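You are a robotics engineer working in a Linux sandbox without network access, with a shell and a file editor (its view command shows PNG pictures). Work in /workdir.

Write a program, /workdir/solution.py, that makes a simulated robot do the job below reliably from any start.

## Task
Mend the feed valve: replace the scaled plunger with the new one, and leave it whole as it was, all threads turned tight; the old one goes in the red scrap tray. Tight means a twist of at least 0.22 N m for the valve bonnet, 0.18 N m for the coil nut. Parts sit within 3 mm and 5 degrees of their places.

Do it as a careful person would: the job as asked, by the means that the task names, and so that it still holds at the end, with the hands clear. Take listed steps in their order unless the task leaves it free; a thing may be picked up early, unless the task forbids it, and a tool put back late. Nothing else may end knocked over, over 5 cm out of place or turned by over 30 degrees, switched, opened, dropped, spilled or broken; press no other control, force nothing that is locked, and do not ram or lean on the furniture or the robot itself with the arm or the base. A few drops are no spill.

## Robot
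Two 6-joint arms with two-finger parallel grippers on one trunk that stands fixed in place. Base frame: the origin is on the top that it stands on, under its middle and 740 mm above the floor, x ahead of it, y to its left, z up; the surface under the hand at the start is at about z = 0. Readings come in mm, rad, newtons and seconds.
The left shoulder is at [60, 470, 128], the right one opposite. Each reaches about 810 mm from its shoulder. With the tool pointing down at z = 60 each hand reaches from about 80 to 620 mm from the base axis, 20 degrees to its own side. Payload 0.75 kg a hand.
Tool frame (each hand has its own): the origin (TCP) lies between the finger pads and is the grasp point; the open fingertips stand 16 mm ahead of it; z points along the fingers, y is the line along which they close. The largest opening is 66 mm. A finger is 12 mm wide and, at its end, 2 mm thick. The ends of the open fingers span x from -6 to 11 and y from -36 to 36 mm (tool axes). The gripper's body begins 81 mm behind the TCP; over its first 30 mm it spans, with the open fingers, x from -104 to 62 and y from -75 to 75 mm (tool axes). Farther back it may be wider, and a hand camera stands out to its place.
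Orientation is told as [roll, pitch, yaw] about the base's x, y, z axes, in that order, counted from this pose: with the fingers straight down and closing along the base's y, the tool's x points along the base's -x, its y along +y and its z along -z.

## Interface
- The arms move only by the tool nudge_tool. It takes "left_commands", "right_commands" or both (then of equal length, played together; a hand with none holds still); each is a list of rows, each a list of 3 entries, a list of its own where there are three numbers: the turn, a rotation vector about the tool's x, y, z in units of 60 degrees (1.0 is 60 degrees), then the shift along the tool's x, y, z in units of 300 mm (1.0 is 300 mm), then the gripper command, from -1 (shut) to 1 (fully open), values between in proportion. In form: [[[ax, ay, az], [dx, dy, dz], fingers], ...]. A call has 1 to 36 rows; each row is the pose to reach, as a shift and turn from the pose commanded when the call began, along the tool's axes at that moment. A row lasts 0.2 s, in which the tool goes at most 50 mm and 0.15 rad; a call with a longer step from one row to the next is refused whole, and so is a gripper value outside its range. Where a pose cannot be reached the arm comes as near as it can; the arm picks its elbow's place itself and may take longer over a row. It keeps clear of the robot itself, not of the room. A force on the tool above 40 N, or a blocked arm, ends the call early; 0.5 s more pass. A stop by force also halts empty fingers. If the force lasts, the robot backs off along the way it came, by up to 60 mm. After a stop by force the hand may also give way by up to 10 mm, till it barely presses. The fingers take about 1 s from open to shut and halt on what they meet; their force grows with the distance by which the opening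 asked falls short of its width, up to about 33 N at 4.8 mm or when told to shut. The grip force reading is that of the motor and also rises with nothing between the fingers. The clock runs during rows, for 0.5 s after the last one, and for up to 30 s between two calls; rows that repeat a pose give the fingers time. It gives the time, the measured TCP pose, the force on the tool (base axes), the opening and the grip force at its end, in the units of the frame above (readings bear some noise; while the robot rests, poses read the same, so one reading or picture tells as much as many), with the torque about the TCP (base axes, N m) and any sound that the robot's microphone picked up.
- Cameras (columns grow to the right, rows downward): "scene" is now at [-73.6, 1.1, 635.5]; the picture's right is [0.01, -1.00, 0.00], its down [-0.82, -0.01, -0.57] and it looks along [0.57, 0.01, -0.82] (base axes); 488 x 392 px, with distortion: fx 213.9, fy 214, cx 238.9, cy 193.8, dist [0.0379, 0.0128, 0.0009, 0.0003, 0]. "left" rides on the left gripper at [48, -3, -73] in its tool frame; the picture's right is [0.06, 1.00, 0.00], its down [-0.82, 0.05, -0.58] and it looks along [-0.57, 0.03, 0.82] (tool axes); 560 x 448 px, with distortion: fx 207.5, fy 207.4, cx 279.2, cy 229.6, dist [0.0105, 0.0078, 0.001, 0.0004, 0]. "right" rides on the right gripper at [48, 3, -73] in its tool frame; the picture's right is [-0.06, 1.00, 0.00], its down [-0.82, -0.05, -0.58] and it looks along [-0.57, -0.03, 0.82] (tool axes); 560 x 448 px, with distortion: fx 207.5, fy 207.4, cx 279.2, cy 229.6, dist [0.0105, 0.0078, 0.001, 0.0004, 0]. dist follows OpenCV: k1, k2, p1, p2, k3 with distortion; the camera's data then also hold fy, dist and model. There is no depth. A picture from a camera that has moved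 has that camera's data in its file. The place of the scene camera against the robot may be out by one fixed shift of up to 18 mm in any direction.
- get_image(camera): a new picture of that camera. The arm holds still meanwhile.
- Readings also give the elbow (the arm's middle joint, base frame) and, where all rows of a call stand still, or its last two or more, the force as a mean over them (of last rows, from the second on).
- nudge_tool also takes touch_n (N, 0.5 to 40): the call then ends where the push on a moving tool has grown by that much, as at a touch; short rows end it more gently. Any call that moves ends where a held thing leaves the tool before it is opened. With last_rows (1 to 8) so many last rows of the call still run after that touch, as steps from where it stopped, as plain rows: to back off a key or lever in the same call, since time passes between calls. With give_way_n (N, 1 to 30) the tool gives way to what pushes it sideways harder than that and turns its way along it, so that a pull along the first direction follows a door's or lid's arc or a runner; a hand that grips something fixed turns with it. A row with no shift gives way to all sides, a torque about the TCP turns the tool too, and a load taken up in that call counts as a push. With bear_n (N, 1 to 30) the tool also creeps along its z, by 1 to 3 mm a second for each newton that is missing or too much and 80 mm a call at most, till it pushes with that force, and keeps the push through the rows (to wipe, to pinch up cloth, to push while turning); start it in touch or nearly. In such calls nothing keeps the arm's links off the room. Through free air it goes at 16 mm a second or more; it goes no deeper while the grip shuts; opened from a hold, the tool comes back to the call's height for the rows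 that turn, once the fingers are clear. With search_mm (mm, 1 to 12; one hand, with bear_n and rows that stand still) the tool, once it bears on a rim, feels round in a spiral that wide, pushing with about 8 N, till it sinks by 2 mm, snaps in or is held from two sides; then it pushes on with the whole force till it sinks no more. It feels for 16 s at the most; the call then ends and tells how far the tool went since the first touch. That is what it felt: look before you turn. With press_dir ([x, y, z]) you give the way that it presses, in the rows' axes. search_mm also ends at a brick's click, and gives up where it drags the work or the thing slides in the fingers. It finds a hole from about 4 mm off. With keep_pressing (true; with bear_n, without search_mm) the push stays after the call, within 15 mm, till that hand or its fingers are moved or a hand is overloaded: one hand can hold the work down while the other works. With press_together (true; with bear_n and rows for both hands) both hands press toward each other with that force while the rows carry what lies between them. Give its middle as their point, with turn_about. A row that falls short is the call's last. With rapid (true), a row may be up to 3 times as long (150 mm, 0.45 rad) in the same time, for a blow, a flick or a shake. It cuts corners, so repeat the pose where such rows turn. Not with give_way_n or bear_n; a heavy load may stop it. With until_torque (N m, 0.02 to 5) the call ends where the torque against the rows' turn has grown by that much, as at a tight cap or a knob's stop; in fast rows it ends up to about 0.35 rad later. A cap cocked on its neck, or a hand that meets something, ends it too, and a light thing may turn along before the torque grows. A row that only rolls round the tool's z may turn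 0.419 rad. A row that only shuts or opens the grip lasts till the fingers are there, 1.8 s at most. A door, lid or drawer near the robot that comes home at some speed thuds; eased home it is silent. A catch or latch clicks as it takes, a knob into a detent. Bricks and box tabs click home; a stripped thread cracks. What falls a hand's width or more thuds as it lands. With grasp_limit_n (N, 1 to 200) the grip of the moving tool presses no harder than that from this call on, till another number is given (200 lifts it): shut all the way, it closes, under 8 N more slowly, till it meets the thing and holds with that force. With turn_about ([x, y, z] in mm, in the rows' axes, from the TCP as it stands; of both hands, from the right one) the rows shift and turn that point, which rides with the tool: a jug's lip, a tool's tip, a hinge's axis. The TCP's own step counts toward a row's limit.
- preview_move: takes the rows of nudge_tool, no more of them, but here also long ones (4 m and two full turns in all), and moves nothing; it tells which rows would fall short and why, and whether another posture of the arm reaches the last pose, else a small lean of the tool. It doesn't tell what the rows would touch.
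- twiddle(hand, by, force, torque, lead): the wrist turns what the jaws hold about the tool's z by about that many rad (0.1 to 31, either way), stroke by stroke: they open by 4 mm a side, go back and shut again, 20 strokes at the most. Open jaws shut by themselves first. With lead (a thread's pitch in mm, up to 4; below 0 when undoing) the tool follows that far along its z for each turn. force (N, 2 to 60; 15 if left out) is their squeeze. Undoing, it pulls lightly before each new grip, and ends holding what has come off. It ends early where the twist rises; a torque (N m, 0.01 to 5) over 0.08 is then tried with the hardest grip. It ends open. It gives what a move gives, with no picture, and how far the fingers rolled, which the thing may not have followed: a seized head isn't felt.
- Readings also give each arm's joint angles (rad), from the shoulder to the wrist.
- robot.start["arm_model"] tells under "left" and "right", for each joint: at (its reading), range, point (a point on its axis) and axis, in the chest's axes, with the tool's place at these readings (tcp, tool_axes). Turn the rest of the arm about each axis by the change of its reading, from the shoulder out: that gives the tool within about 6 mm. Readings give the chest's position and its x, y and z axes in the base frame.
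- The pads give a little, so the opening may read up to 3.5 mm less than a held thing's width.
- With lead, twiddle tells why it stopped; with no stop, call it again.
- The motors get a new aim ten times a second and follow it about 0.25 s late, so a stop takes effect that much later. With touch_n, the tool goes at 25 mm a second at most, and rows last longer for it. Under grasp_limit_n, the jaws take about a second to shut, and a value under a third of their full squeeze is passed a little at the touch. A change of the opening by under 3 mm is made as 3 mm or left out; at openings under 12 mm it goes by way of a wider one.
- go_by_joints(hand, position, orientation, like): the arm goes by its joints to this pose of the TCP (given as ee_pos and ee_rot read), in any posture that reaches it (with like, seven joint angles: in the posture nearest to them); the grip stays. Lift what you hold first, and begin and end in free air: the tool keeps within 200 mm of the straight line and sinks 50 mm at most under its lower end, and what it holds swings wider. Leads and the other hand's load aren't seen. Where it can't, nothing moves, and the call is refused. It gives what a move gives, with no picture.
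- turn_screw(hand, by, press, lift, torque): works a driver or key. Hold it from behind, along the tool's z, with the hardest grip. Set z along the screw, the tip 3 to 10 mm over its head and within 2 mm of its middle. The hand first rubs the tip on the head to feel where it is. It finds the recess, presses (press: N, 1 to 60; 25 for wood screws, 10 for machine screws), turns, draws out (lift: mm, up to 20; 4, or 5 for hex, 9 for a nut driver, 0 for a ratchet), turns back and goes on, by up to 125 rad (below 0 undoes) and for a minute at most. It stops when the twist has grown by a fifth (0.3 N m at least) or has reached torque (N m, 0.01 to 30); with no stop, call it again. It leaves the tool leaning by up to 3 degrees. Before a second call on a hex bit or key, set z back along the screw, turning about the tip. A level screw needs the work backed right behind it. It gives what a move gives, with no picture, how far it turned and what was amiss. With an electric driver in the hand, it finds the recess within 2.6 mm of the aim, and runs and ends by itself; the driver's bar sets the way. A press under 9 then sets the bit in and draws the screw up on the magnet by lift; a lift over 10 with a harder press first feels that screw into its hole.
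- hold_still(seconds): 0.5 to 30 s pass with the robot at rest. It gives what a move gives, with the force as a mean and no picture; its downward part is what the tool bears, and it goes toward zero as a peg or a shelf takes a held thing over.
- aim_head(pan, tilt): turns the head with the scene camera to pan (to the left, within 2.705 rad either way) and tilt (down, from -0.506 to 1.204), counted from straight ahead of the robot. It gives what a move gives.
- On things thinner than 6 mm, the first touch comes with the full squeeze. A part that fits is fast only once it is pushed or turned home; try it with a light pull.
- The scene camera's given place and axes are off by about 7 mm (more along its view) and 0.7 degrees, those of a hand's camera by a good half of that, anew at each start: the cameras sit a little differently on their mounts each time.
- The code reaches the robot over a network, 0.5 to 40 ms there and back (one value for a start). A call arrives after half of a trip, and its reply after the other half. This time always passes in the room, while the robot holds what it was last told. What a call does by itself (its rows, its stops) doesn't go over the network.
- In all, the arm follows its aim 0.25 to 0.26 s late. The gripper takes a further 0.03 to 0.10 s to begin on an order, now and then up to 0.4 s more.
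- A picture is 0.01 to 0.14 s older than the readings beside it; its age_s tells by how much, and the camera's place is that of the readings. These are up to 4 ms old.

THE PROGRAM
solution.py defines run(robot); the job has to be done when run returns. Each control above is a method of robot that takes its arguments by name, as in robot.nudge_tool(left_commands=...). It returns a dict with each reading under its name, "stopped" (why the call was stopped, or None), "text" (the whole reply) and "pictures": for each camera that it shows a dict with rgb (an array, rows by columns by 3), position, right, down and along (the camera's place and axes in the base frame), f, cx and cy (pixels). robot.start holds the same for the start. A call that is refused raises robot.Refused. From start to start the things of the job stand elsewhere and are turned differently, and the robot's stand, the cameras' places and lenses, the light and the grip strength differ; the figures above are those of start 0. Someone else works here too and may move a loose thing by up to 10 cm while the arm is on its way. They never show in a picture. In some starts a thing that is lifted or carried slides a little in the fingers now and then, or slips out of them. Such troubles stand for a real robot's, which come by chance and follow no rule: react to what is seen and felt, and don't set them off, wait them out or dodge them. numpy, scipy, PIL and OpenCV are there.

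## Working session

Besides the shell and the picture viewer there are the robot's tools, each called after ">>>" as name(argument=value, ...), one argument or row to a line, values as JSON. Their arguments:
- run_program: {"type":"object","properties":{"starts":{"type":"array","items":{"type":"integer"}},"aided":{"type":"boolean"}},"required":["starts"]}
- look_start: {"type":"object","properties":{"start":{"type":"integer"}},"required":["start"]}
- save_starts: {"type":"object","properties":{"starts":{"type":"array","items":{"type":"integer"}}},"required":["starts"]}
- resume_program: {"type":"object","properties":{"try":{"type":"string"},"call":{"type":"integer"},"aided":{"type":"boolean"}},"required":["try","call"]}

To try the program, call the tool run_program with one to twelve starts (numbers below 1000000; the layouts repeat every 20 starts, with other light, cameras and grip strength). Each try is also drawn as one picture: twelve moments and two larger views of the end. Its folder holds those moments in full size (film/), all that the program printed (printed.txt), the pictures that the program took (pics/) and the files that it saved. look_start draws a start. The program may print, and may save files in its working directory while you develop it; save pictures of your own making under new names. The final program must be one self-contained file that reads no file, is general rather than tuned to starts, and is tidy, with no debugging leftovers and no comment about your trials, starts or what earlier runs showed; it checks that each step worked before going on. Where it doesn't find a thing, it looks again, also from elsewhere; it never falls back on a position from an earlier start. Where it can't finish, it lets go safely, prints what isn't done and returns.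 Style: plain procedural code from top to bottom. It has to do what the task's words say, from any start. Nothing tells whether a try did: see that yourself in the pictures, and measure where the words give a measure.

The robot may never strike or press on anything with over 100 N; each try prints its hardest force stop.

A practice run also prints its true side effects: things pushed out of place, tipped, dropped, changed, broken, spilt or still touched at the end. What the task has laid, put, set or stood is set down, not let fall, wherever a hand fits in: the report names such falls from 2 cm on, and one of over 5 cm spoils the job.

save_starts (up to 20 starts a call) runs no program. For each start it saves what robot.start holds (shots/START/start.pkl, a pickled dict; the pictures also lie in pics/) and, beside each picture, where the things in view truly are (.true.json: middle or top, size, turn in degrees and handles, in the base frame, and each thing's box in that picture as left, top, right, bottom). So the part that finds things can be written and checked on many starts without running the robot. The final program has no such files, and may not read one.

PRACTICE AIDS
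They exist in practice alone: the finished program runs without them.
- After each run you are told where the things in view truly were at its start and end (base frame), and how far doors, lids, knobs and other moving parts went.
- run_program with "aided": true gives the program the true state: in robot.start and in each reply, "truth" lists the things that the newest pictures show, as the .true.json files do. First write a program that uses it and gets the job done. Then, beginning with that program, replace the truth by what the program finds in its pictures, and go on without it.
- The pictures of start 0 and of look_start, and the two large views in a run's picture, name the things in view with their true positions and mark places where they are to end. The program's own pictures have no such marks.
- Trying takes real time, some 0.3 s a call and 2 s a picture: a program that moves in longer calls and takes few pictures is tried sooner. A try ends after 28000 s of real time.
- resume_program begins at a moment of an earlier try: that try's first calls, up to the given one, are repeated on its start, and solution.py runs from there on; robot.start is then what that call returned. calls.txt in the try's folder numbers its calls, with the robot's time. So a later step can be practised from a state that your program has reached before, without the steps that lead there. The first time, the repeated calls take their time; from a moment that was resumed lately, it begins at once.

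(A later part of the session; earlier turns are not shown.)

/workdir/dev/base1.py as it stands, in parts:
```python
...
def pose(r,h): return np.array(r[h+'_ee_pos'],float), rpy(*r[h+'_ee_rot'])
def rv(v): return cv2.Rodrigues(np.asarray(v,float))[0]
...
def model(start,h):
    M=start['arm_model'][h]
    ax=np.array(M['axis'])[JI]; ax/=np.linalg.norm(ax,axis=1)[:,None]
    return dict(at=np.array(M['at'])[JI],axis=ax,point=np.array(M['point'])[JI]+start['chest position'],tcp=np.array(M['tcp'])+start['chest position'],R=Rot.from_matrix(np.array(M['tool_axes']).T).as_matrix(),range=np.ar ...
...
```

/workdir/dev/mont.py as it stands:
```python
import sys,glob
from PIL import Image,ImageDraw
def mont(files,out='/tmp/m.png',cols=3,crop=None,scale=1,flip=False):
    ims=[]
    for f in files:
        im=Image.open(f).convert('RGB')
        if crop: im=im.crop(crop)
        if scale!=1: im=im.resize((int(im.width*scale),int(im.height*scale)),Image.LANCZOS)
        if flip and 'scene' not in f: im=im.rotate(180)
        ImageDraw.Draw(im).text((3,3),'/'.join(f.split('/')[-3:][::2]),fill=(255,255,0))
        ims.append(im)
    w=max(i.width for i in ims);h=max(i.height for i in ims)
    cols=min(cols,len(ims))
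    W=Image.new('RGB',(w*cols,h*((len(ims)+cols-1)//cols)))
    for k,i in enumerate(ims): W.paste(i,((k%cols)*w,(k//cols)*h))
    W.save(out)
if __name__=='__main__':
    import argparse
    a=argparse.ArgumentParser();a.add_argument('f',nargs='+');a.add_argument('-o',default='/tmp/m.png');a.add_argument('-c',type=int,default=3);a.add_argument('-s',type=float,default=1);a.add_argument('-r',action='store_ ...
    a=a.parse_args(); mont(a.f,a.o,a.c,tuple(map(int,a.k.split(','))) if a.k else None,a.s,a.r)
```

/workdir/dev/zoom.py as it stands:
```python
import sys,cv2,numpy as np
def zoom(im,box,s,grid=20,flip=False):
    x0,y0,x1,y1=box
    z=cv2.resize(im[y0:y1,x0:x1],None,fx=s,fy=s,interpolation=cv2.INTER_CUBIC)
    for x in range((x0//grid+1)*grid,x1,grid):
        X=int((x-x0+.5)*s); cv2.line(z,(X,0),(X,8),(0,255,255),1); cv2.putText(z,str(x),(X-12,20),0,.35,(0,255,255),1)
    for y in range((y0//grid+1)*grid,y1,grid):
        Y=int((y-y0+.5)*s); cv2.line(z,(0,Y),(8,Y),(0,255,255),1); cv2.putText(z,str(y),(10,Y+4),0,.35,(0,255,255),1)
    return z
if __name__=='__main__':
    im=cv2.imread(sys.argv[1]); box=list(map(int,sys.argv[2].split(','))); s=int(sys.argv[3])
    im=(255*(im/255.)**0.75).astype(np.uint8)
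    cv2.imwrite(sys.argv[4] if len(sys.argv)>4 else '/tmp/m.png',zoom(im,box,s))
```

View /tmp/m.png

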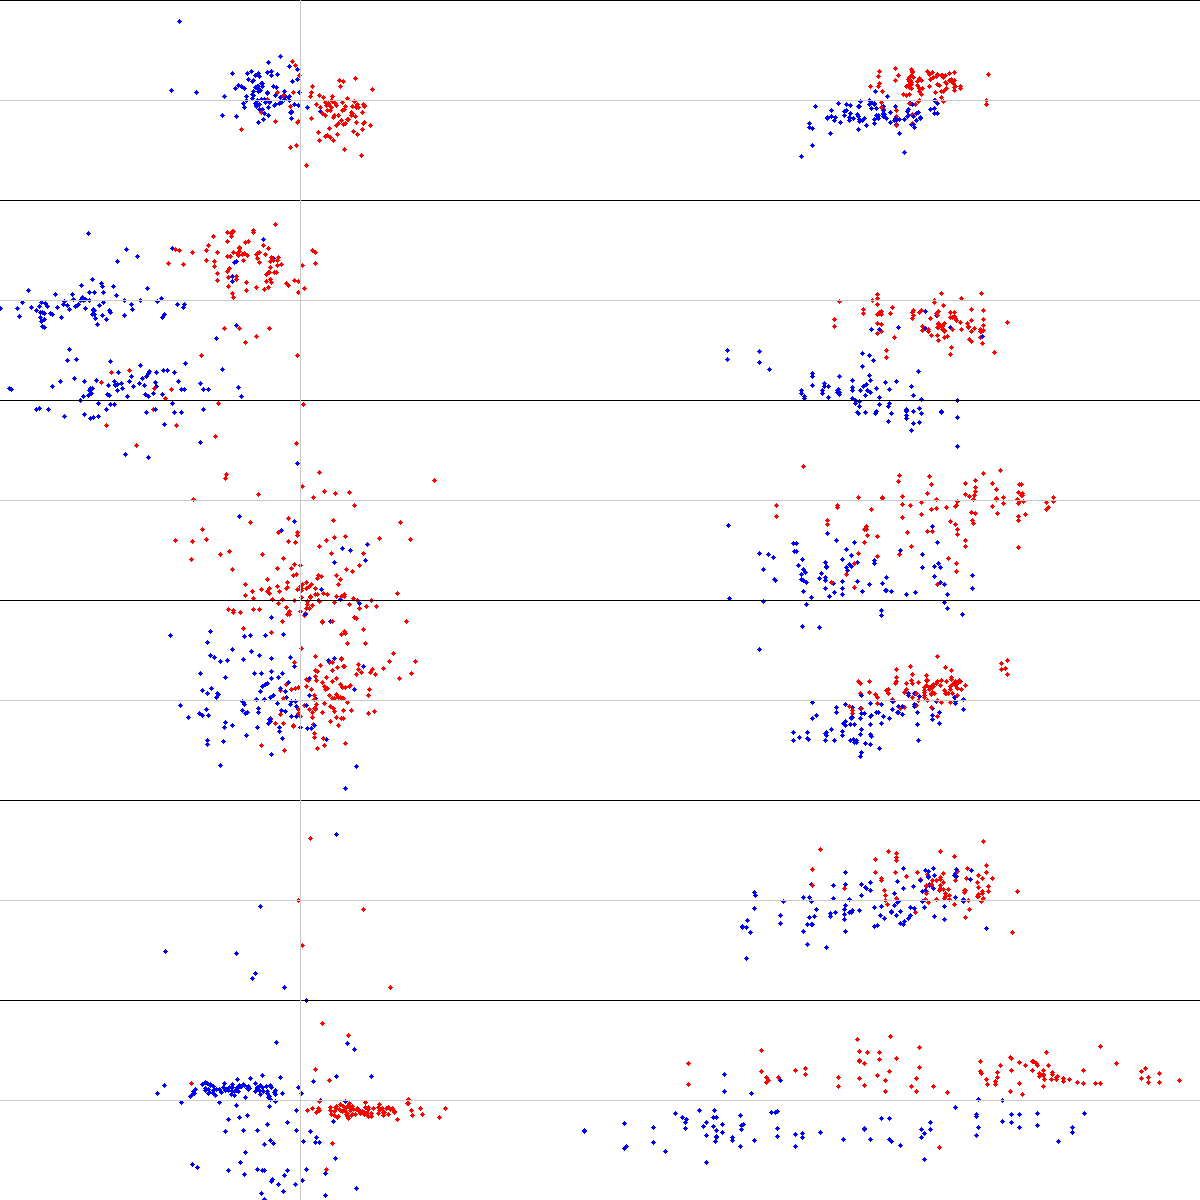

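```bash
cd /workdir; python3 dev/mont.py -c 3 runs/005_start4/pics/0{05,11}_right.png runs/005_start4/pics/*_left.png -o /tmp/x.png; python3 dev/mont.py -c 3 $(ls runs/005_start4/pics/*_right.png | sed -n '3p;8p') $(ls runs/005_start4/pics/*_left.png | sed -n '5p') $(ls runs/005_start7/pics/*_right.png | sed -n '3p;8p') $(ls runs/005_start7/pics/*_left.png | sed -n '5p')
```

```text
Traceback (most recent call last):
  File "/workdir/dev/mont.py", line 20, in <module>
    a=a.parse_args(); mont(a.f,a.o,a.c,tuple(map(int,a.k.split(','))) if a.k else None,a.s,a.r)
                      ~~~~^^^^^^^^^^^^^^^^^^^^^^^^^^^^^^^^^^^^^^^^^^^^^^^^^^^^^^^^^^^^^^^^^^^^^
  File "/workdir/dev/mont.py", line 6, in mont
    im=Image.open(f).convert('RGB')
       ~~~~~~~~~~^^^
FileNotFoundError: [Errno 2] No such file or directory: 'runs/005_start4/pics/005_right.png'
```

View /tmp/m.png

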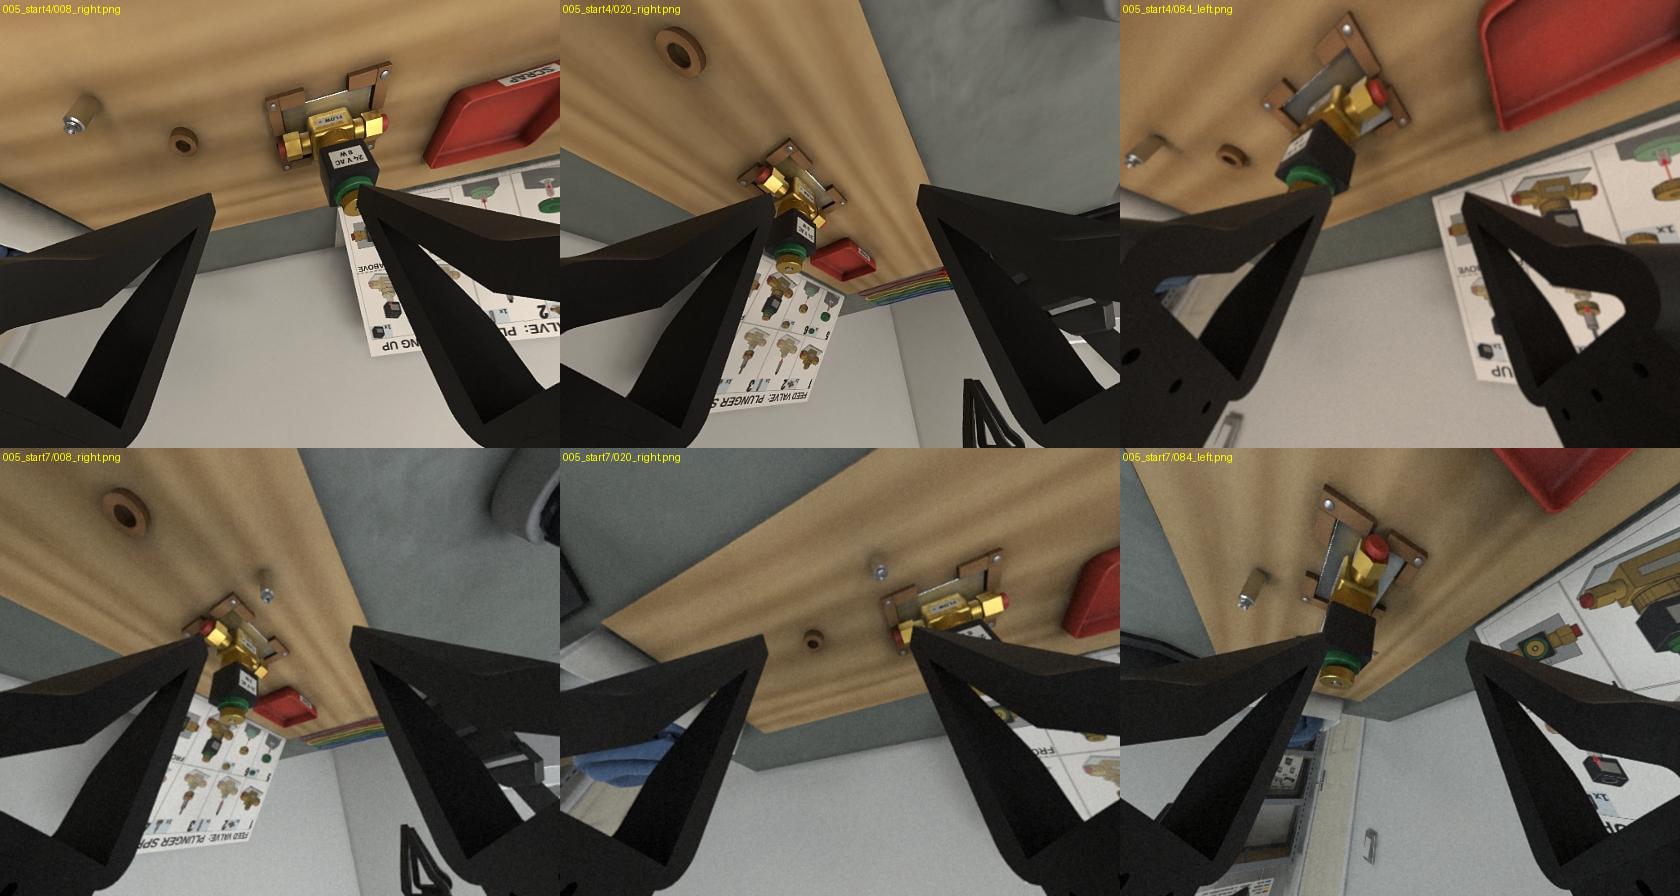

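```bash
cd /workdir; cat > dev/t_ba.py <<'EOF'
import sys,json; sys.path.insert(0,'dev')
from base1 import *
from scipy.optimize import least_squares
def cam(f):
    c=json.load(open(f)); return np.array(c['position']),np.array([c['right'],c['down'],c['along']]).T,c
def proj(P,p,R,c):
    K=np.array([[c['f'],0,c['cx']],[0,c['fy'],c['cy']],[0,0,1]])
    return cv2.projectPoints(((P-p)@R).reshape(-1,1,3),np.zeros(3),np.zeros(3),K,np.array(c['dist']))[0][:,0]
A=lambda x,y:(180+x/5-.5,50+y/5-.5)
B=lambda x,y:(180+x/4-.5,40+y/4-.5)
names='sx sy sz ox oy ix iy cz gy gx px py pz cw cz1 cz0 cd'.split()
x0=dict(sx=42,sy=52,sz=21,ox=50,oy=60,ix=36,iy=46,cz=20,gy=20,gx=8,px=35,py=45,pz=16,cw=21,cz1=122,cz0=79,cd=21)
obs={'019':[('-sx,-sy,sz',A(122,151)),('-sx,sy,sz',A(823,117)),('sx,-sy,sz',A(223,637)),('sx,sy,sz',A(759,624)),('0,0,145',A(426,719)),('-ox,-oy,cz',A(78,103)),('-ox,oy,cz',A(868,63)),('-ox,-iy,cz',A(158,98)),('-ox,iy,cz',A(783,67)),('-ix,-iy,cz',A(176,202)),('-ix,iy,cz',A(772,177)),('-ox,-gy,cz',A(330,93)),('-ox,gy,cz',A(607,78)),('-ix,-gy,cz',A(337,192)),('-ix,gy,cz',A(605,180)),('ox,oy,cz',A(785,650)),('ox,-oy,cz',A(201,662)),('-px,-py,pz',A(193,205)),('-px,py,pz',A(761,182)),('ix,iy,cz',A(724,592))],
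'029':[('sx,-sy,sz',B(118,161)),('-sx,-sy,sz',B(665,166)),('sx,sy,sz',B(241,625)),('-sx,sy,sz',B(549,627)),('0,0,145',B(374,1037)),('ox,-oy,cz',B(64,107)),('-ox,-oy,cz',B(718,110)),('ox,-oy,12',B(75,80)),('-ox,-oy,12',B(710,85)),('ox,-iy,cz',B(97,207)),('-ox,-iy,cz',B(689,211)),('ix,-iy,cz',B(177,209)),('-ix,-iy,cz',B(607,211)),('ox,-gy,cz',B(140,360)),('-ox,-gy,cz',B(643,364)),('ix,-gy,cz',B(207,361)),('-ix,-gy,cz',B(580,363)),('gx,-oy,cz',B(342,110)),('-gx,-oy,cz',B(442,111)),('ox,gy,cz',B(193,531)),('-ox,gy,cz',B(595,533)),('ox,gy,12',B(197,507)),('-ox,gy,12',B(591,510)),('cd,-cw,cz1',B(227,840)),('-cd,-cw,cz1',B(528,845)),('cd,-cw,cz0',B(257,598)),('-cd,-cw,cz0',B(512,601))]}
C={k:cam(f'runs/003_start0/pics/{k}_right.json') for k in obs}
def res(x):
    g=dict(zip(names,x));r=[]
    for i,k in enumerate(obs):
        d=x[len(names)+6*i:][:6];p,R,c=C[k]
        P=np.array([eval(e,g) for e,_ in obs[k]],float)+[355,-20,0]
        r+=list((proj(P,p+d[:3],rv(d[3:]/100)@R,c)-[u for _,u in obs[k]]).ravel())
    r+=[(g['cz1']-122)*3,(g['px']-35)*.3]
    return np.r_[r,(x[:len(names)]-[x0[n] for n in names])*.01]
s=least_squares(res,np.r_[[x0[n] for n in names],np.zeros(12)],loss='soft_l1')
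print(dict(zip(names,np.round(s.x,1).tolist())),s.x[len(names):].round(1),np.abs(s.fun).mean(),np.abs(s.fun).max())
EOF
python3 dev/t_ba.py; python3 dev/zoom.py runs/003_start0/pics/024_right.png 150,25,370,275 4 /tmp/a.png
```

```text
{'sx': 43.5, 'sy': 58.5, 'sz': 21.4, 'ox': 49.8, 'oy': 65.2, 'ix': 36.3, 'iy': 51.1, 'cz': 20.1, 'gy': 23.1, 'gx': 7.7, 'px': 34.7, 'py': 51.4, 'pz': 9.9, 'cw': 19.5, 'cz1': 122.0, 'cz0': 77.6, 'cd': 21.4} [-3.1  7.1 -1.  -1.8 -5.9  2.7 -1.4  6.4  2.9 -4.1 -6.   5.1] 0.18540457244875955 0.9654209688224
```

View /tmp/a.png

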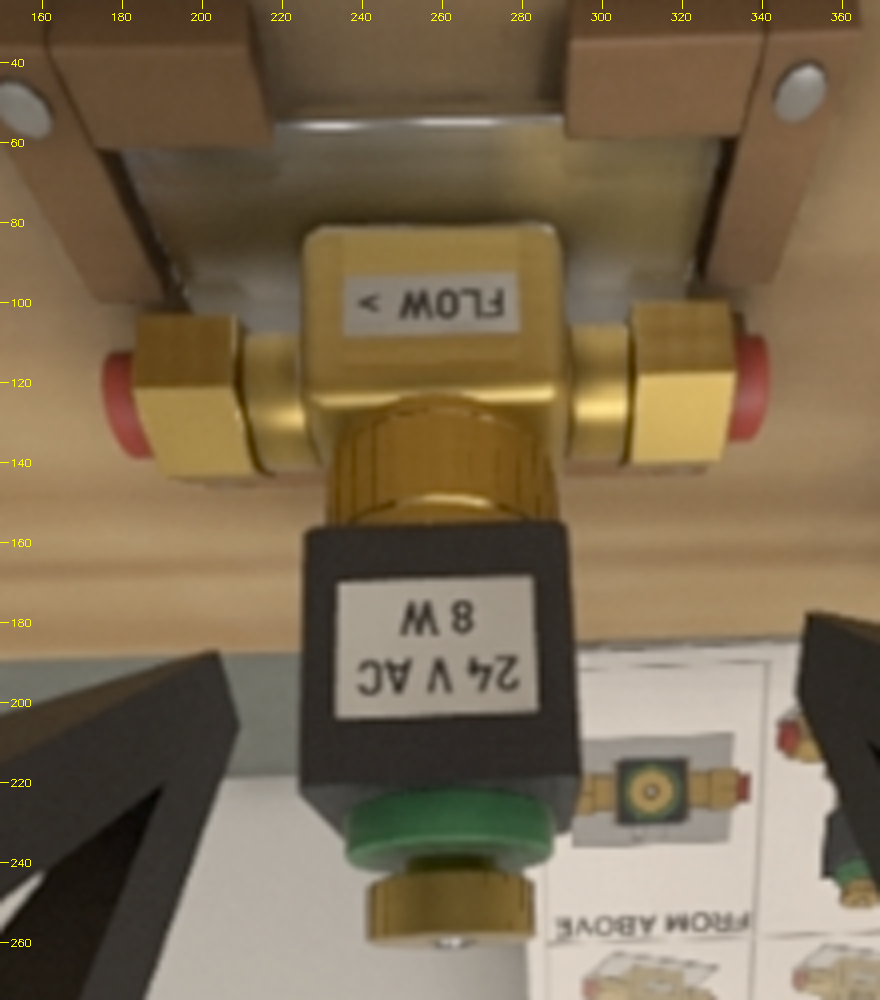

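```bash
cd /workdir; cat > dev/vis0.py <<'EOF'
import numpy as np, cv2
from scipy.spatial.transform import Rotation as Rot
def rv(v): return cv2.Rodrigues(np.asarray(v,float))[0]
def T(p=(0,0,0),R=np.eye(3)):
    M=np.eye(4); M[:3,:3]=R; M[:3,3]=p; return M
inv=np.linalg.inv
def app(M,P): return P@M[:3,:3].T+M[:3,3]
def twist(d): return T(d[:3],rv(d[3:]))
def untwist(M): return np.r_[M[:3,3],Rot.from_matrix(M[:3,:3]).as_rotvec()]
def prism(poly,z0,z1,name='',pose=np.eye(4),fil=0.,vfil=None,step=2.,use='tbv',crease='',top=None,n=None):
    poly=np.array(poly,float); top=poly if top is None else np.array(top,float)
    N=len(poly); lo=np.c_[poly,np.full(N,z0)]; hi=np.c_[top,np.full(N,z1)]
    side=np.cross(np.roll(lo,-1,0)-lo,hi-lo); side/=np.linalg.norm(side,axis=1)[:,None]
    nrm=np.vstack([side,[0,0,-1],[0,0,1]]); off=np.r_[(side*lo).sum(1),-z0,z1]
    E=[];cnt=[]
    vfil=fil if vfil is None else vfil
    for i in range(N):
        j=(i+1)%N
        for k,a,b,n1,n2,f in (('t',hi[i],hi[j],side[i],nrm[-1],fil),('b',lo[i],lo[j],side[i],nrm[-2],fil),('v',lo[i],hi[i],side[i],side[i-1],vfil)):
            if k not in use: continue
            L=np.linalg.norm(b-a); m=max(1,int(round(L/step))) if n is None else n[len(cnt)]; cnt.append(m)
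            t=(np.arange(m)+.5)/m
            if N<9: t=.5+(t-.5)*(1-min(.5,2*(max(fil,vfil)+.8)/L))
            core=-(n1+n2)/(1+n1@n2)*f
            for u in t: E.append(np.r_[a+u*(b-a)+core,(b-a)/L,n1,n2,f,k in crease,'tbv'.index(k)])
    E=np.array(E).reshape(-1,15); R=pose[:3,:3]
    E[:,:3]=app(pose,E[:,:3])
    for c in (3,6,9): E[:,c:c+3]=E[:,c:c+3]@R.T
    nrm=nrm@R.T
    return dict(name=name,nrm=nrm,off=off+nrm@pose[:3,3],E=E,cnt=cnt)
def box(x0,x1,y0,y1,z0,z1,**k):
    x0,x1=sorted((x0,x1));y0,y1=sorted((y0,y1))
    return prism([(x0,y0),(x1,y0),(x1,y1),(x0,y1)],z0,z1,**k)
def gon(r,n=32,ph=0.): a=np.arange(n)*2*np.pi/n+ph; return np.c_[np.cos(a),np.sin(a)]*r
def cyl(r,z0,z1,sides=32,r1=None,ph=0.,**k):
    k.setdefault('vfil',0.)
    return prism(gon(r,sides,ph),z0,z1,top=None if r1 is None else gon(r1,sides,ph),**k)
def project(cam,P):
    z=np.maximum(P[:,2],1.); x=P[:,0]/z;y=P[:,1]/z; r2=np.minimum(x*x+y*y,4); k1,k2,p1,p2,k3=cam['dist']
    g=1+r2*(k1+r2*(k2+r2*k3))
    return np.c_[(x*g+2*p1*x*y+p2*(r2+2*x*x))*cam['f']+cam['cx'],(y*g+p1*(r2+2*y*y)+2*p2*x*y)*cam['fy']+cam['cy']]
def rays(cam,uv):
    K=np.array([[cam['f'],0,cam['cx']],[0,cam['fy'],cam['cy']],[0,0,1]])
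    xy=cv2.undistortPoints(np.array(uv,float).reshape(-1,1,2),K,np.array(cam['dist']))[:,0]
    return np.c_[xy,np.ones(len(xy))]
def hit(s,eye,D,grow=0.):
    a=s['off']+grow-s['nrm']@eye; b=D@s['nrm'].T
    t=a/np.where(np.abs(b)<1e-9,1e-9,b)
    t0=np.where(b<-1e-9,t,-np.inf).max(1); t1=np.where(b>=-1e-9,t,np.inf).min(1)
    return np.where((t0<t1)&(t1>0),t0,np.inf)
def outline(E,eye):
    v=eye-E[:,:3]; a=(v*E[:,6:9]).sum(1); b=(v*E[:,9:12]).sum(1)
    sil=a*b<0; cre=(a>0)&(b>0)&(E[:,13]>0)
    n=np.where(sil[:,None],E[:,6:9]*np.abs(b)[:,None]+E[:,9:12]*np.abs(a)[:,None],E[:,6:9]+E[:,9:12]); n/=np.linalg.norm(n,axis=1)[:,None]+1e-12
    return E[:,:3]+n*E[:,12:13],n,sil,cre
def visible(cam,things,which):
    """things: list of (solids, pose in camera). -> points (object frame), tangents, solid idx, row idx"""
    solids,M=things[which]; eye=inv(M)[:3,3]; out=[]
    for i,s in enumerate(solids):
        P,n,sil,cre=outline(s['E'],eye); k=np.nonzero(sil|cre)[0]
        out.append(np.c_[P[k],s['E'][k,3:6],n[k],np.full(len(k),i),k,sil[k],s['E'][k,14]])
    O=np.vstack(out); C=app(M,O[:,:3]); uv=project(cam,C); h,w=cam['rgb'].shape[:2]
    ok=(C[:,2]>15)&(uv[:,0]>5)&(uv[:,0]<w-6)&(uv[:,1]>5)&(uv[:,1]<h-6)
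    O=O[ok];C=C[ok];ok=np.ones(len(O),bool); L=np.linalg.norm(C,axis=1)
    for j,(ss,Mj) in enumerate(things):
        Mi=inv(Mj); D=C@Mi[:3,:3].T
        for i,s in enumerate(ss):
            if s.get('thin'): continue
            blocked=hit(s,Mi[:3,3],D,s.get('grow',-.05) if j!=which else -.05)<1-.4/L
            if j==which: blocked&=O[:,9]!=i
            ok&=~blocked
    return O[ok]
def features(rgb):
    x=cv2.GaussianBlur(rgb.astype(np.float32),(0,0),.6)
    x=np.sqrt(x+8)*20
    F=np.dstack([x.mean(2),1.6*(x[...,0]-x[...,1]),1.3*(x[...,1]-x[...,2])])
    return F
def match(cam,M,O,reach):
    C=app(M,O[:,:3]); uv=project(cam,C); t=project(cam,C+.3*O[:,3:6]@M[:3,:3].T)-uv
    t/=np.linalg.norm(t,axis=1)[:,None]+1e-9; n=np.c_[-t[:,1],t[:,0]]
    n*=np.where(((project(cam,C+.3*O[:,6:9]@M[:3,:3].T)-uv)*n).sum(1)<0,-1,1)[:,None]
    s=np.arange(-np.ceil(2.5*reach)-1.5,np.ceil(2.5*reach)+1.6,.5); pr=0
    for k in (-1,0,1):
        g=(uv[:,None]+s[None,:,None]*n[:,None]+k*t[:,None]).astype(np.float32)
        pr=pr+cv2.remap(cam['F'],g[...,0],g[...,1],cv2.INTER_CUBIC,borderMode=cv2.BORDER_REPLICATE)/3
    m=np.linalg.norm(pr[:,2:]-pr[:,:-2],axis=2); s=s[1:-1]
    pk=(m[:,1:-1]>=m[:,:-2])&(m[:,1:-1]>m[:,2:])
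    sc=np.sqrt(m[:,1:-1])*pk*np.exp(-.5*(s[1:-1]/reach/1.3)**2); k=sc.argmax(1)+1; i=np.arange(len(k))
    a,b,c=m[i,k-1],m[i,k],m[i,k+1]; d=s[k]+.25*(a-c)/np.minimum(a-2*b+c,-1e-6)
    w=np.clip((b-3)/9,0,1)*(sc.max(1)>0)
    d=np.where(w>0,d,0)
    return uv+d[:,None]*n,n,w,d
def fit(cam,things,which,reaches=(4,3,2,1.5,1,1),sig=(10,10,10,.1,.1,.1)):
    solids,M0=things[which]; M=M0; things=list(things); sig=np.array(sig,float)
    for it,reach in enumerate(reaches):
        things[which]=(solids,M)
        if it%2==0: O=visible(cam,things,which)
        if len(O)<5: return M,0,None
        tgt,n,w,d=match(cam,M,O,reach)
        for _ in range(3):
            f=lambda M:((project(cam,app(M,O[:,:3]))-tgt)*n).sum(1)
            r=f(M); J=np.stack([(f(M@twist(e))-r)/e.sum() for e in np.diag([.01]*3+[1e-4]*3)],1)
            ww=w/(1+(r/(.45*reach))**2)**2
            H=(J.T*ww)@J+np.diag(sig**-2.)
            M=M@twist(-np.linalg.solve(H,(J.T*ww)@r+untwist(inv(M0)@M)/sig**2))
    r=f(M)
    return M,float(((np.abs(r)<.7)*w).mean()),dict(O=O,tgt=tgt,n=n,w=w,r=r,H=H)
def draw(cam,things,infos,s=3,box=None):
    im=(255*(cam['rgb'][...,::-1]/255.)**.75).astype(np.uint8); im=cv2.resize(im,None,fx=s,fy=s,interpolation=cv2.INTER_CUBIC)
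    for j,info in infos.items():
        O=info['O'] if info else visible(cam,things,j)
        uv=project(cam,app(things[j][1],O[:,:3]))
        for k,p in enumerate(uv):
            c=(255,255,0) if not info else (255,0,0) if info['w'][k]<.2 else (0,255,0) if abs(info['r'][k])<.7 else (0,0,255)
            cv2.circle(im,tuple(int(round(x)) for x in ((p+.5)*s-.5)*4),4,c,-1,cv2.LINE_AA,2)
    if box is not None: im=im[box[1]*s:box[3]*s,box[0]*s:box[2]*s]
    return im
def campose(c): return T(c['position'],Rot.from_matrix(np.array([c['right'],c['down'],c['along']]).T).as_matrix())
EOF
cat > dev/geo0.py <<'EOF'
from vis0 import *
G0=dict(bx=170,by=420,bfil=1.,sx=43.3,sy=58.3,sz=20.6,sr=3.,ox=50,oy=65,ix=36.2,iy=51.1,cz=20,gy=23,gx=7.7,px=35,py=50,pz=15,
 kx=19,ky=24,kz=56,kf=3,az=38,hr=15,h0=37,h1=56,rr=10,r1=62,nr=11,cw=19.6,cd=21.5,cz0=79,cz1=122,cf=1.5,wr=17,wz=130,ur=14,u0=134,u1=144,br=21,b0=58,b1=74,ly=15,l0=91,l1=112,fy=17,f0=29,f1=43,hx=-50,hy=-160,hR=14,hz=28,hi=7.5)
AY=lambda z:T((0,0,z),rv([-np.pi/2,0,0]))
def valve(g,cnt=None):
    g=type('G',(),g); L=[]
    def add(f,*a,**k):
        if cnt: k['n']=cnt[len(L)]
        L.append(f(*a,**k))
    add(box,-g.bx,g.bx,-g.by,g.by,0,12,name='board',step=10,fil=g.bfil,use='t')
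    for a in (-1,1):
        for b in (-1,1):
            add(box,a*g.gx,a*g.ox,b*g.iy,b*g.oy,12,g.cz,name='cleat',step=4,use='t')
            add(box,a*g.ix,a*g.ox,b*g.gy,b*g.iy,12,g.cz,name='cleat2',step=4,use='t')
            add(cyl,g.sr,g.cz-1,g.sz,sides=12,name='screw',pose=T((a*g.sx,b*g.sy,0)),use='t',crease='t')
    add(box,-g.px,g.px,-g.py,g.py,12,g.pz,name='plate',step=4,use='t')
    add(box,-g.kx,g.kx,-g.ky,g.ky,g.pz,g.kz,name='block',step=3,fil=g.kf)
    for b in (-1,1):
        add(cyl,g.hr,*sorted((b*g.h0,b*g.h1)),sides=6,ph=np.pi/6,name='hex',pose=AY(g.az),crease='v')
        add(cyl,g.rr,*sorted((b*g.h1,b*g.r1)),sides=24,name='cap',pose=AY(g.az))
        add(cyl,g.nr,*sorted((b*g.ky,b*g.h0)),sides=24,name='neck',pose=AY(g.az),use='v')
    add(box,-g.kx-.1,-g.kx+1,-g.fy,g.fy,g.f0,g.f1,name='flow',crease='tbv',step=3)
    add(cyl,g.br,g.b0,g.b1,name='bonnet')
    add(box,-g.cd,g.cd,-g.cw,g.cw,g.cz0,g.cz1,name='coil',fil=g.cf)
    add(box,-g.cd-.1,-g.cd+1,-g.ly,g.ly,g.l0,g.l1,name='label',crease='tbv',step=3)
    add(cyl,g.wr,g.cz1,g.wz,name='washer',fil=.5)
    add(cyl,g.ur,g.u0,g.u1,name='nut',fil=.5)
    add(cyl,g.hR,12,g.hz,name='holder',pose=T((g.hx,g.hy,0)))
    add(cyl,g.hi,g.hz-.1,g.hz+.01,sides=16,name='hole',pose=T((g.hx,g.hy,0)),use='t',crease='t')
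    return L
def fingers(w,grow=3):
    L=[]
    for b in (-1,1):
        y=sorted((b*w/2,b*(w/2+3)));Y=sorted((b*w/2,b*(w/2+45)))
        s=prism([(-25,Y[0]),(25,Y[0]),(25,Y[1]),(-25,Y[1])],-70,16,top=[(-6,y[0]),(6,y[0]),(6,y[1]),(-6,y[1])],use='');s['grow']=grow;L.append(s)
    return L
EOF
cat > dev/t_fit.py <<'EOF'
import sys,json,time; sys.path.insert(0,'dev')
from base1 import *
from geo0 import *
V=valve(G0)
ims=[]
for k,d in (('019',[-3.1,7.1,-1,-1.8,-5.9,2.7]),('029',[-1.4,6.4,2.9,-4.1,-6,5.1]),('024',[-3,7,0,-1.8,-5.9,2.7]),('021',[-3,7,0,-1.8,-5.9,2.7])):
    c=json.load(open(f'runs/003_start0/pics/{k}_right.json')); c['rgb']=cv2.imread(f'runs/003_start0/pics/{k}_right.png')[...,::-1]; c['F']=features(c['rgb'])
    C=campose(c); C=T(C[:3,3]+d[:3],rv(np.array(d[3:])/100)@C[:3,:3])
    mount=T([48,3,-73],Rot.from_matrix(np.array([[-.0615,.998,0],[-.817,-.05,-.574],[-.573,-.035,.819]]).T).as_matrix())
    th=[(V,inv(C)@T((355,-20,0))),(fingers(66),inv(mount))]
    t=time.time(); M,q,info=fit(c,th,0); print(q,time.time()-t,len(info['O'])); th[0]=(V,M)
    ims.append(draw(c,th,{0:info},3,(100,20,400,320)))
cv2.imwrite('/tmp/m.png',np.vstack([np.hstack(ims[:2]),np.hstack(ims[2:])]))
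EOF
python3 dev/t_fit.py
```

```text
0.3912968337535858 0.09211993217468262 752
0.600461483001709 0.08558130264282227 616
0.3525601327419281 0.09036612510681152 750
0.3344135284423828 0.09410405158996582 798
```

View /tmp/m.png

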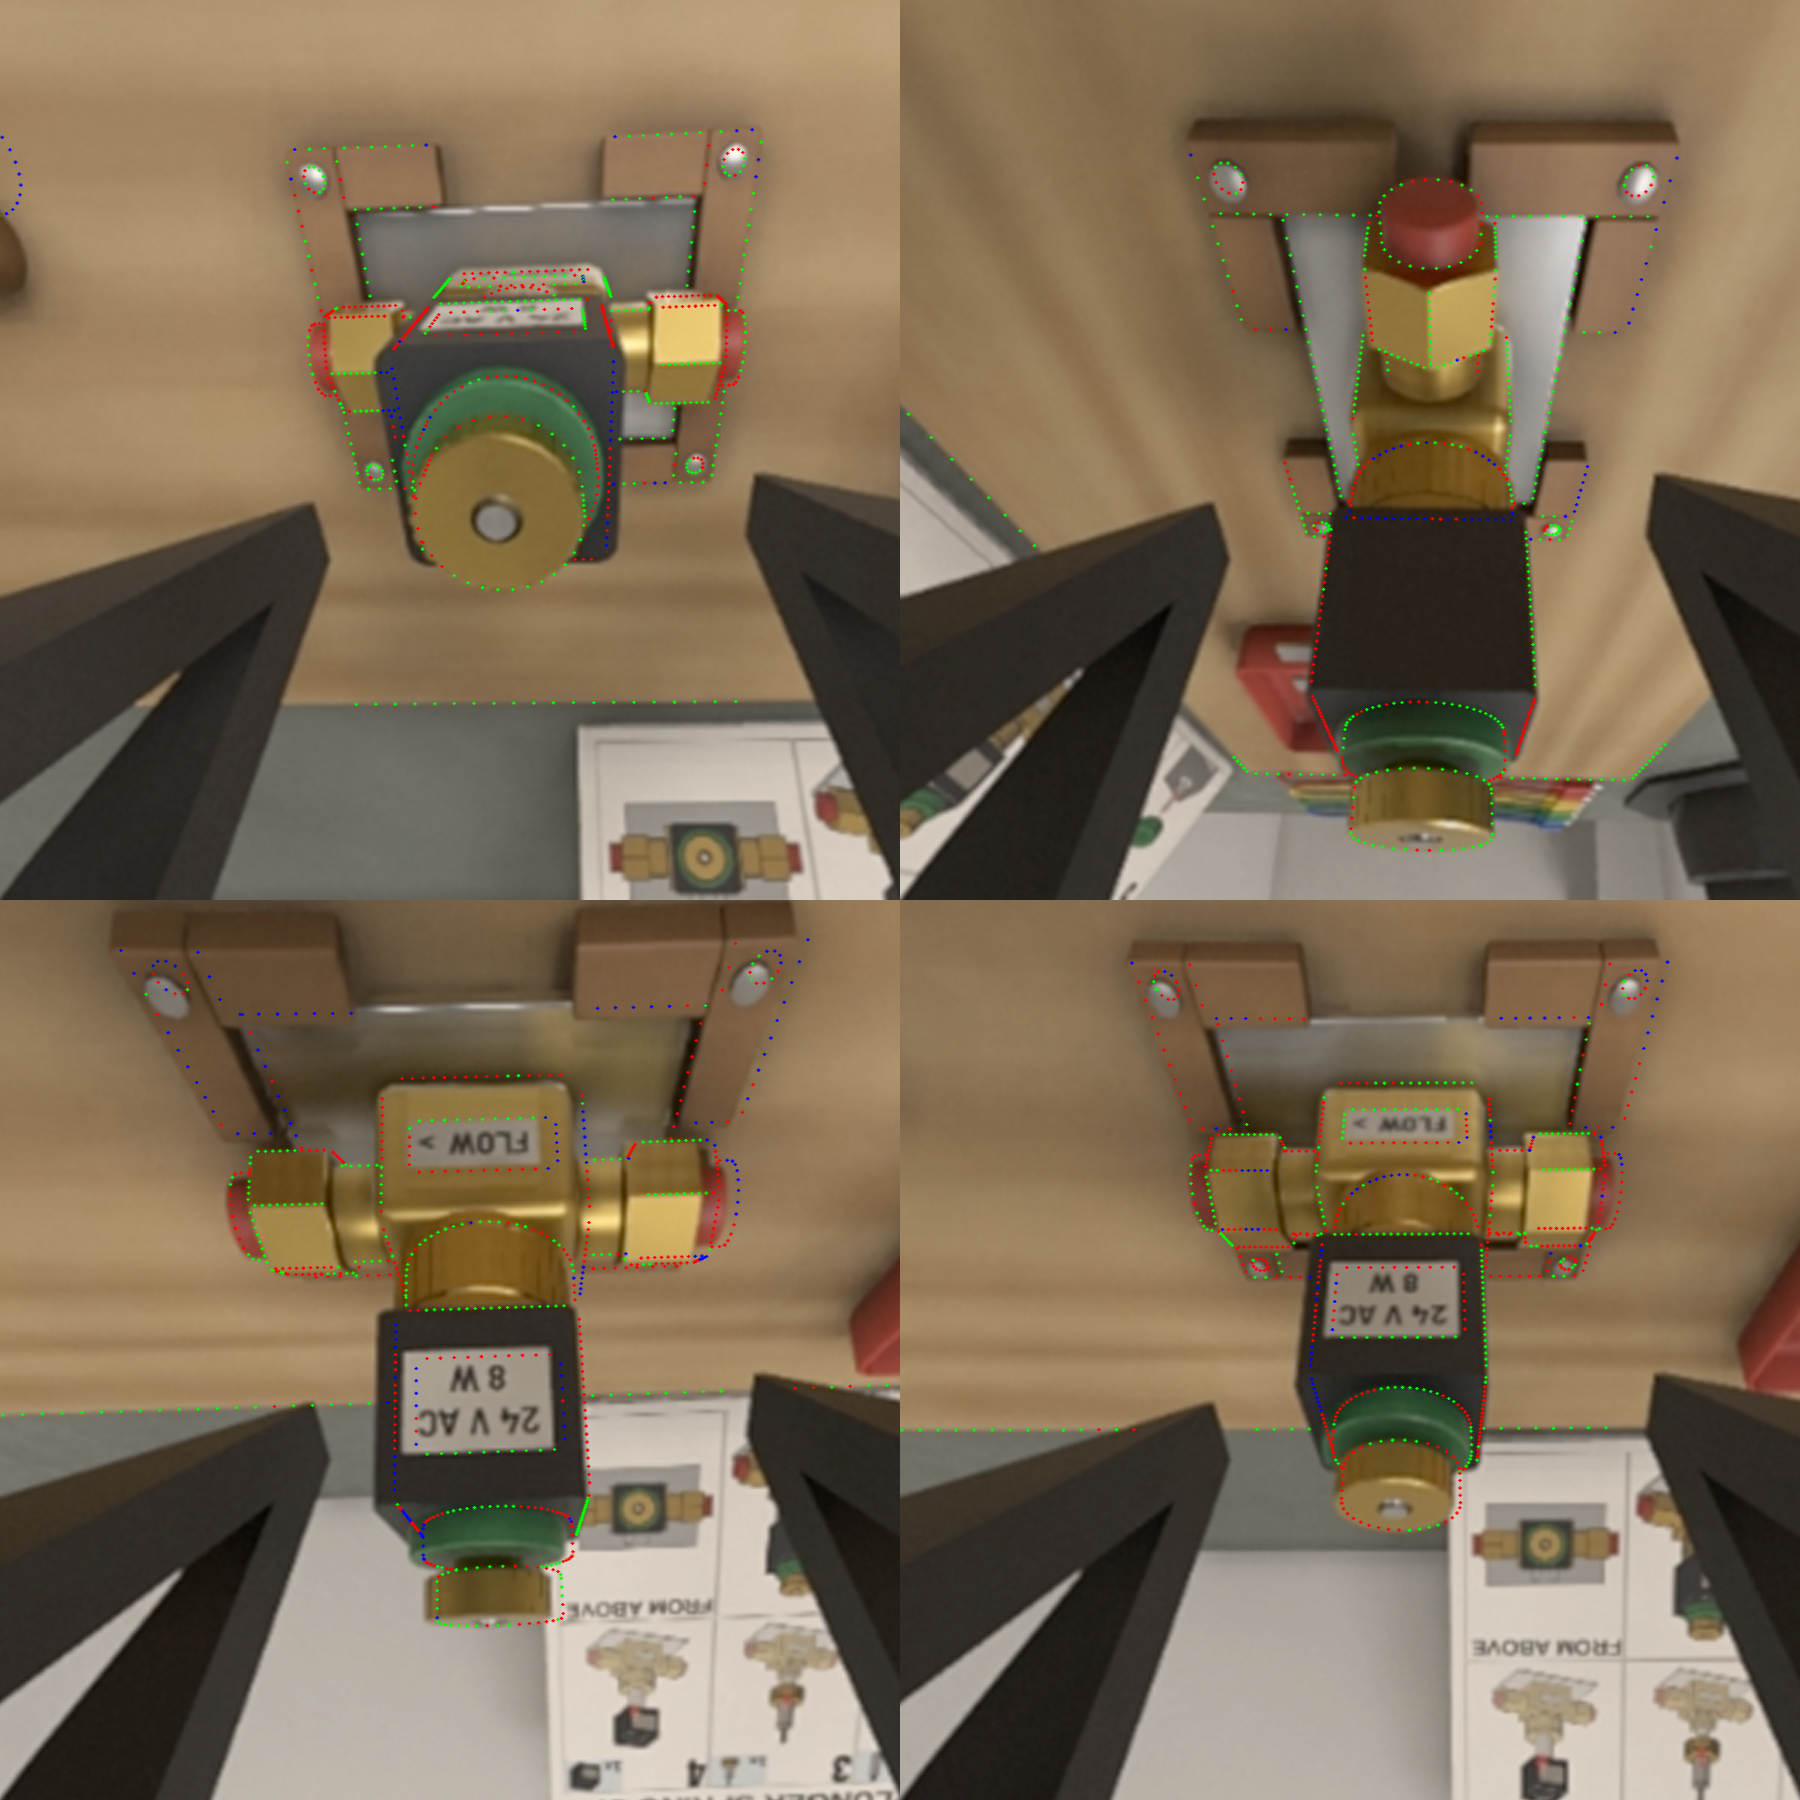

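```bash
cd /workdir; cat >> dev/vis0.py <<'EOF'
def edge_maps(cam):
    if 'maps' not in cam:
        F=cv2.GaussianBlur(cam['F'],(0,0),.8); gx=cv2.Sobel(F,-1,1,0)/8; gy=cv2.Sobel(F,-1,0,1)/8; L=[]
        tot=np.sqrt((gx*gx+gy*gy).sum(2))+1e-3
        for a in np.arange(8)*np.pi/8:
            m=np.linalg.norm(gx*np.cos(a)+gy*np.sin(a),axis=2); m=np.minimum(tot/10,1)*(m/tot)**6
            m=cv2.GaussianBlur(cv2.dilate(m,np.ones((3,3))),(0,0),1.2); L.append(m-cv2.blur(m,(21,21))*.7)
        cam['maps']=np.array(L)
    return cam['maps']
def score(cam,M,O,moves):
    maps=edge_maps(cam); h,w=maps.shape[1:]
    C=app(M,O[:,:3]); uv=project(cam,C); t=project(cam,C+.3*O[:,3:6]@M[:3,:3].T)-uv
    b=np.round(np.arctan2(t[:,0],-t[:,1])/(np.pi/8)).astype(int)%8; out=[]
    for k in range(0,len(moves),400):
        m=moves[k:k+400]; P=np.einsum('kij,nj->kni',m[:,:3,:3],C)+m[:,None,:3,3]
        u=np.round(project(cam,P.reshape(-1,3))).astype(int).reshape(len(m),-1,2)
        out.append((maps[b,np.clip(u[...,1],0,h-1),np.clip(u[...,0],0,w-1)]*((u>=0)&(u<(w,h))).all(2)).mean(1))
    return np.concatenate(out)
def coarse(cam,things,which):
    solids,M=things[which]; O=visible(cam,things,which); O=O[::max(1,len(O)//220)]
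    c=app(M,np.array([[0,0,60.]]))[0]; B=Rot.align_vectors([c/np.linalg.norm(c)],[[0,0,1]])[0].as_matrix()
    g=np.array(np.meshgrid(np.arange(-10,10.1,.8),np.arange(-10,10.1,.8),np.arange(-8,8.1,2))).reshape(3,-1).T
    mv=np.tile(np.eye(4),(len(g),1,1)); mv[:,:3,:3]=Rot.from_rotvec(np.radians(g)@B.T).as_matrix()
    s=score(cam,M,O,mv); best=None
    for k in range(4):
        i=s.argmax(); s[np.abs((g-g[i])/[1,1,2]).max(1)<1.7]=-9
        th=list(things); th[which]=(solids,mv[i]@M); r=fit(cam,th,which,reaches=(5,4,3,2,1.5,1))
        if best is None or r[1]>best[1]: best=r
    return best
MOUNT={'right':T([48,3,-73],Rot.from_matrix(np.array([[-.0605,.998,0],[-.817,-.0495,-.5745],[-.5735,-.0347,.8185]]).T).as_matrix()),
 'left':T([48,-3,-73],Rot.from_matrix(np.array([[.0605,.998,0],[-.817,.0495,-.5745],[-.5735,.0347,.8185]]).T).as_matrix())}
EOF
sed -i 's/cw=19.6,cd=21.5/cw=22,cd=22/; s/ky=24/ky=23/; s/h1=56/h1=55/; s/r1=62/r1=61.5/; s/ly=15,l0=91/ly=16,l0=89/; s/fy=17/fy=15/; s/hx=-50,hy=-160/hx=-40,hy=-160/; s/wr=17/wr=17.5/; s/cf=1.5/cf=2.5/' dev/geo0.py
cat > dev/t_all.py <<'EOF'
import sys,json,time; sys.path.insert(0,'dev')
from base1 import *
from geo0 import *
import os
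G=pickle.load(open('dev/G.pkl','rb')) if os.path.exists('dev/G.pkl') else G0
V=valve(G); D=[]
for s,vy in ((0,-20),(4,30),(7,-20)):
    L=pickle.load(open(f'runs/005_start{s}/log.pkl','rb')); qs=[]
    for i,(n,k,r,c) in enumerate(L):
        if n!='get_image': continue
        h=k['camera']; c=r['pictures'][h]; c['F']=features(c['rgb']); C=campose(c)
        th=[(V,inv(C)@T((355,vy,0))),(fingers(66),inv(MOUNT[h]))]
        M,q,info=coarse(c,th,0); c.pop('F');c.pop('maps')
        D.append(dict(s=s,h=h,cam=c,M=M,q=q,read=L[i-1][2],vy=vy,n=len(info['O']),model=model(L[0][2],h),i=i)); qs.append(q)
    print(np.round(qs,2).tolist())
pickle.dump(D,open('dev/D.pkl','wb'))
EOF
time python3 dev/t_all.py
```

```text
[0.5, 0.64, 0.61, 0.59, 0.63, 0.57, 0.52, 0.61, 0.52, 0.45, 0.62, 0.56, 0.57, 0.61, 0.54, 0.6, 0.56, 0.54, 0.6, 0.51, 0.52, 0.61, 0.61, 0.49, 0.5, 0.65, 0.57, 0.5, 0.5, 0.53, 0.6, 0.61, 0.5, 0.67, 0.64, 0.69, 0.62, 0.58, 0.62, 0.59, 0.64, 0.64, 0.59, 0.55, 0.58, 0.67, 0.58, 0.63, 0.77, 0.58, 0.47, 0.77, 0.65, 0.58, 0.63, 0.63, 0.57, 0.75, 0.58, 0.73]
[0.74, 0.59, 0.66, 0.58, 0.55, 0.61, 0.71, 0.6, 0.59, 0.66, 0.61, 0.65, 0.58, 0.6, 0.61, 0.57, 0.56, 0.63, 0.62, 0.53, 0.59, 0.76, 0.6, 0.58, 0.5, 0.51, 0.64, 0.61, 0.64, 0.55, 0.57, 0.54, 0.59, 0.52, 0.6, 0.6, 0.52, 0.49, 0.52, 0.61, 0.54, 0.58, 0.66, 0.49, 0.44, 0.63, 0.61, 0.42, 0.56, 0.56, 0.52, 0.74, 0.49, 0.48, 0.54, 0.58, 0.54, 0.45, 0.57, 0.52]
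[0.52, 0.65, 0.6, 0.57, 0.62, 0.59, 0.53, 0.57, 0.59, 0.48, 0.61, 0.51, 0.57, 0.59, 0.52, 0.6, 0.57, 0.52, 0.59, 0.5, 0.49, 0.58, 0.64, 0.51, 0.52, 0.62, 0.6, 0.56, 0.53, 0.53, 0.54, 0.61, 0.5, 0.63, 0.58, 0.68, 0.61, 0.61, 0.59, 0.54, 0.64, 0.65, 0.55, 0.58, 0.57, 0.67, 0.63, 0.61, 0.75, 0.53, 0.5, 0.78, 0.64, 0.57, 0.61, 0.64, 0.51, 0.75, 0.47, 0.66]
real	2m37.744s
user	2m34.299s
sys	0m3.537s
```

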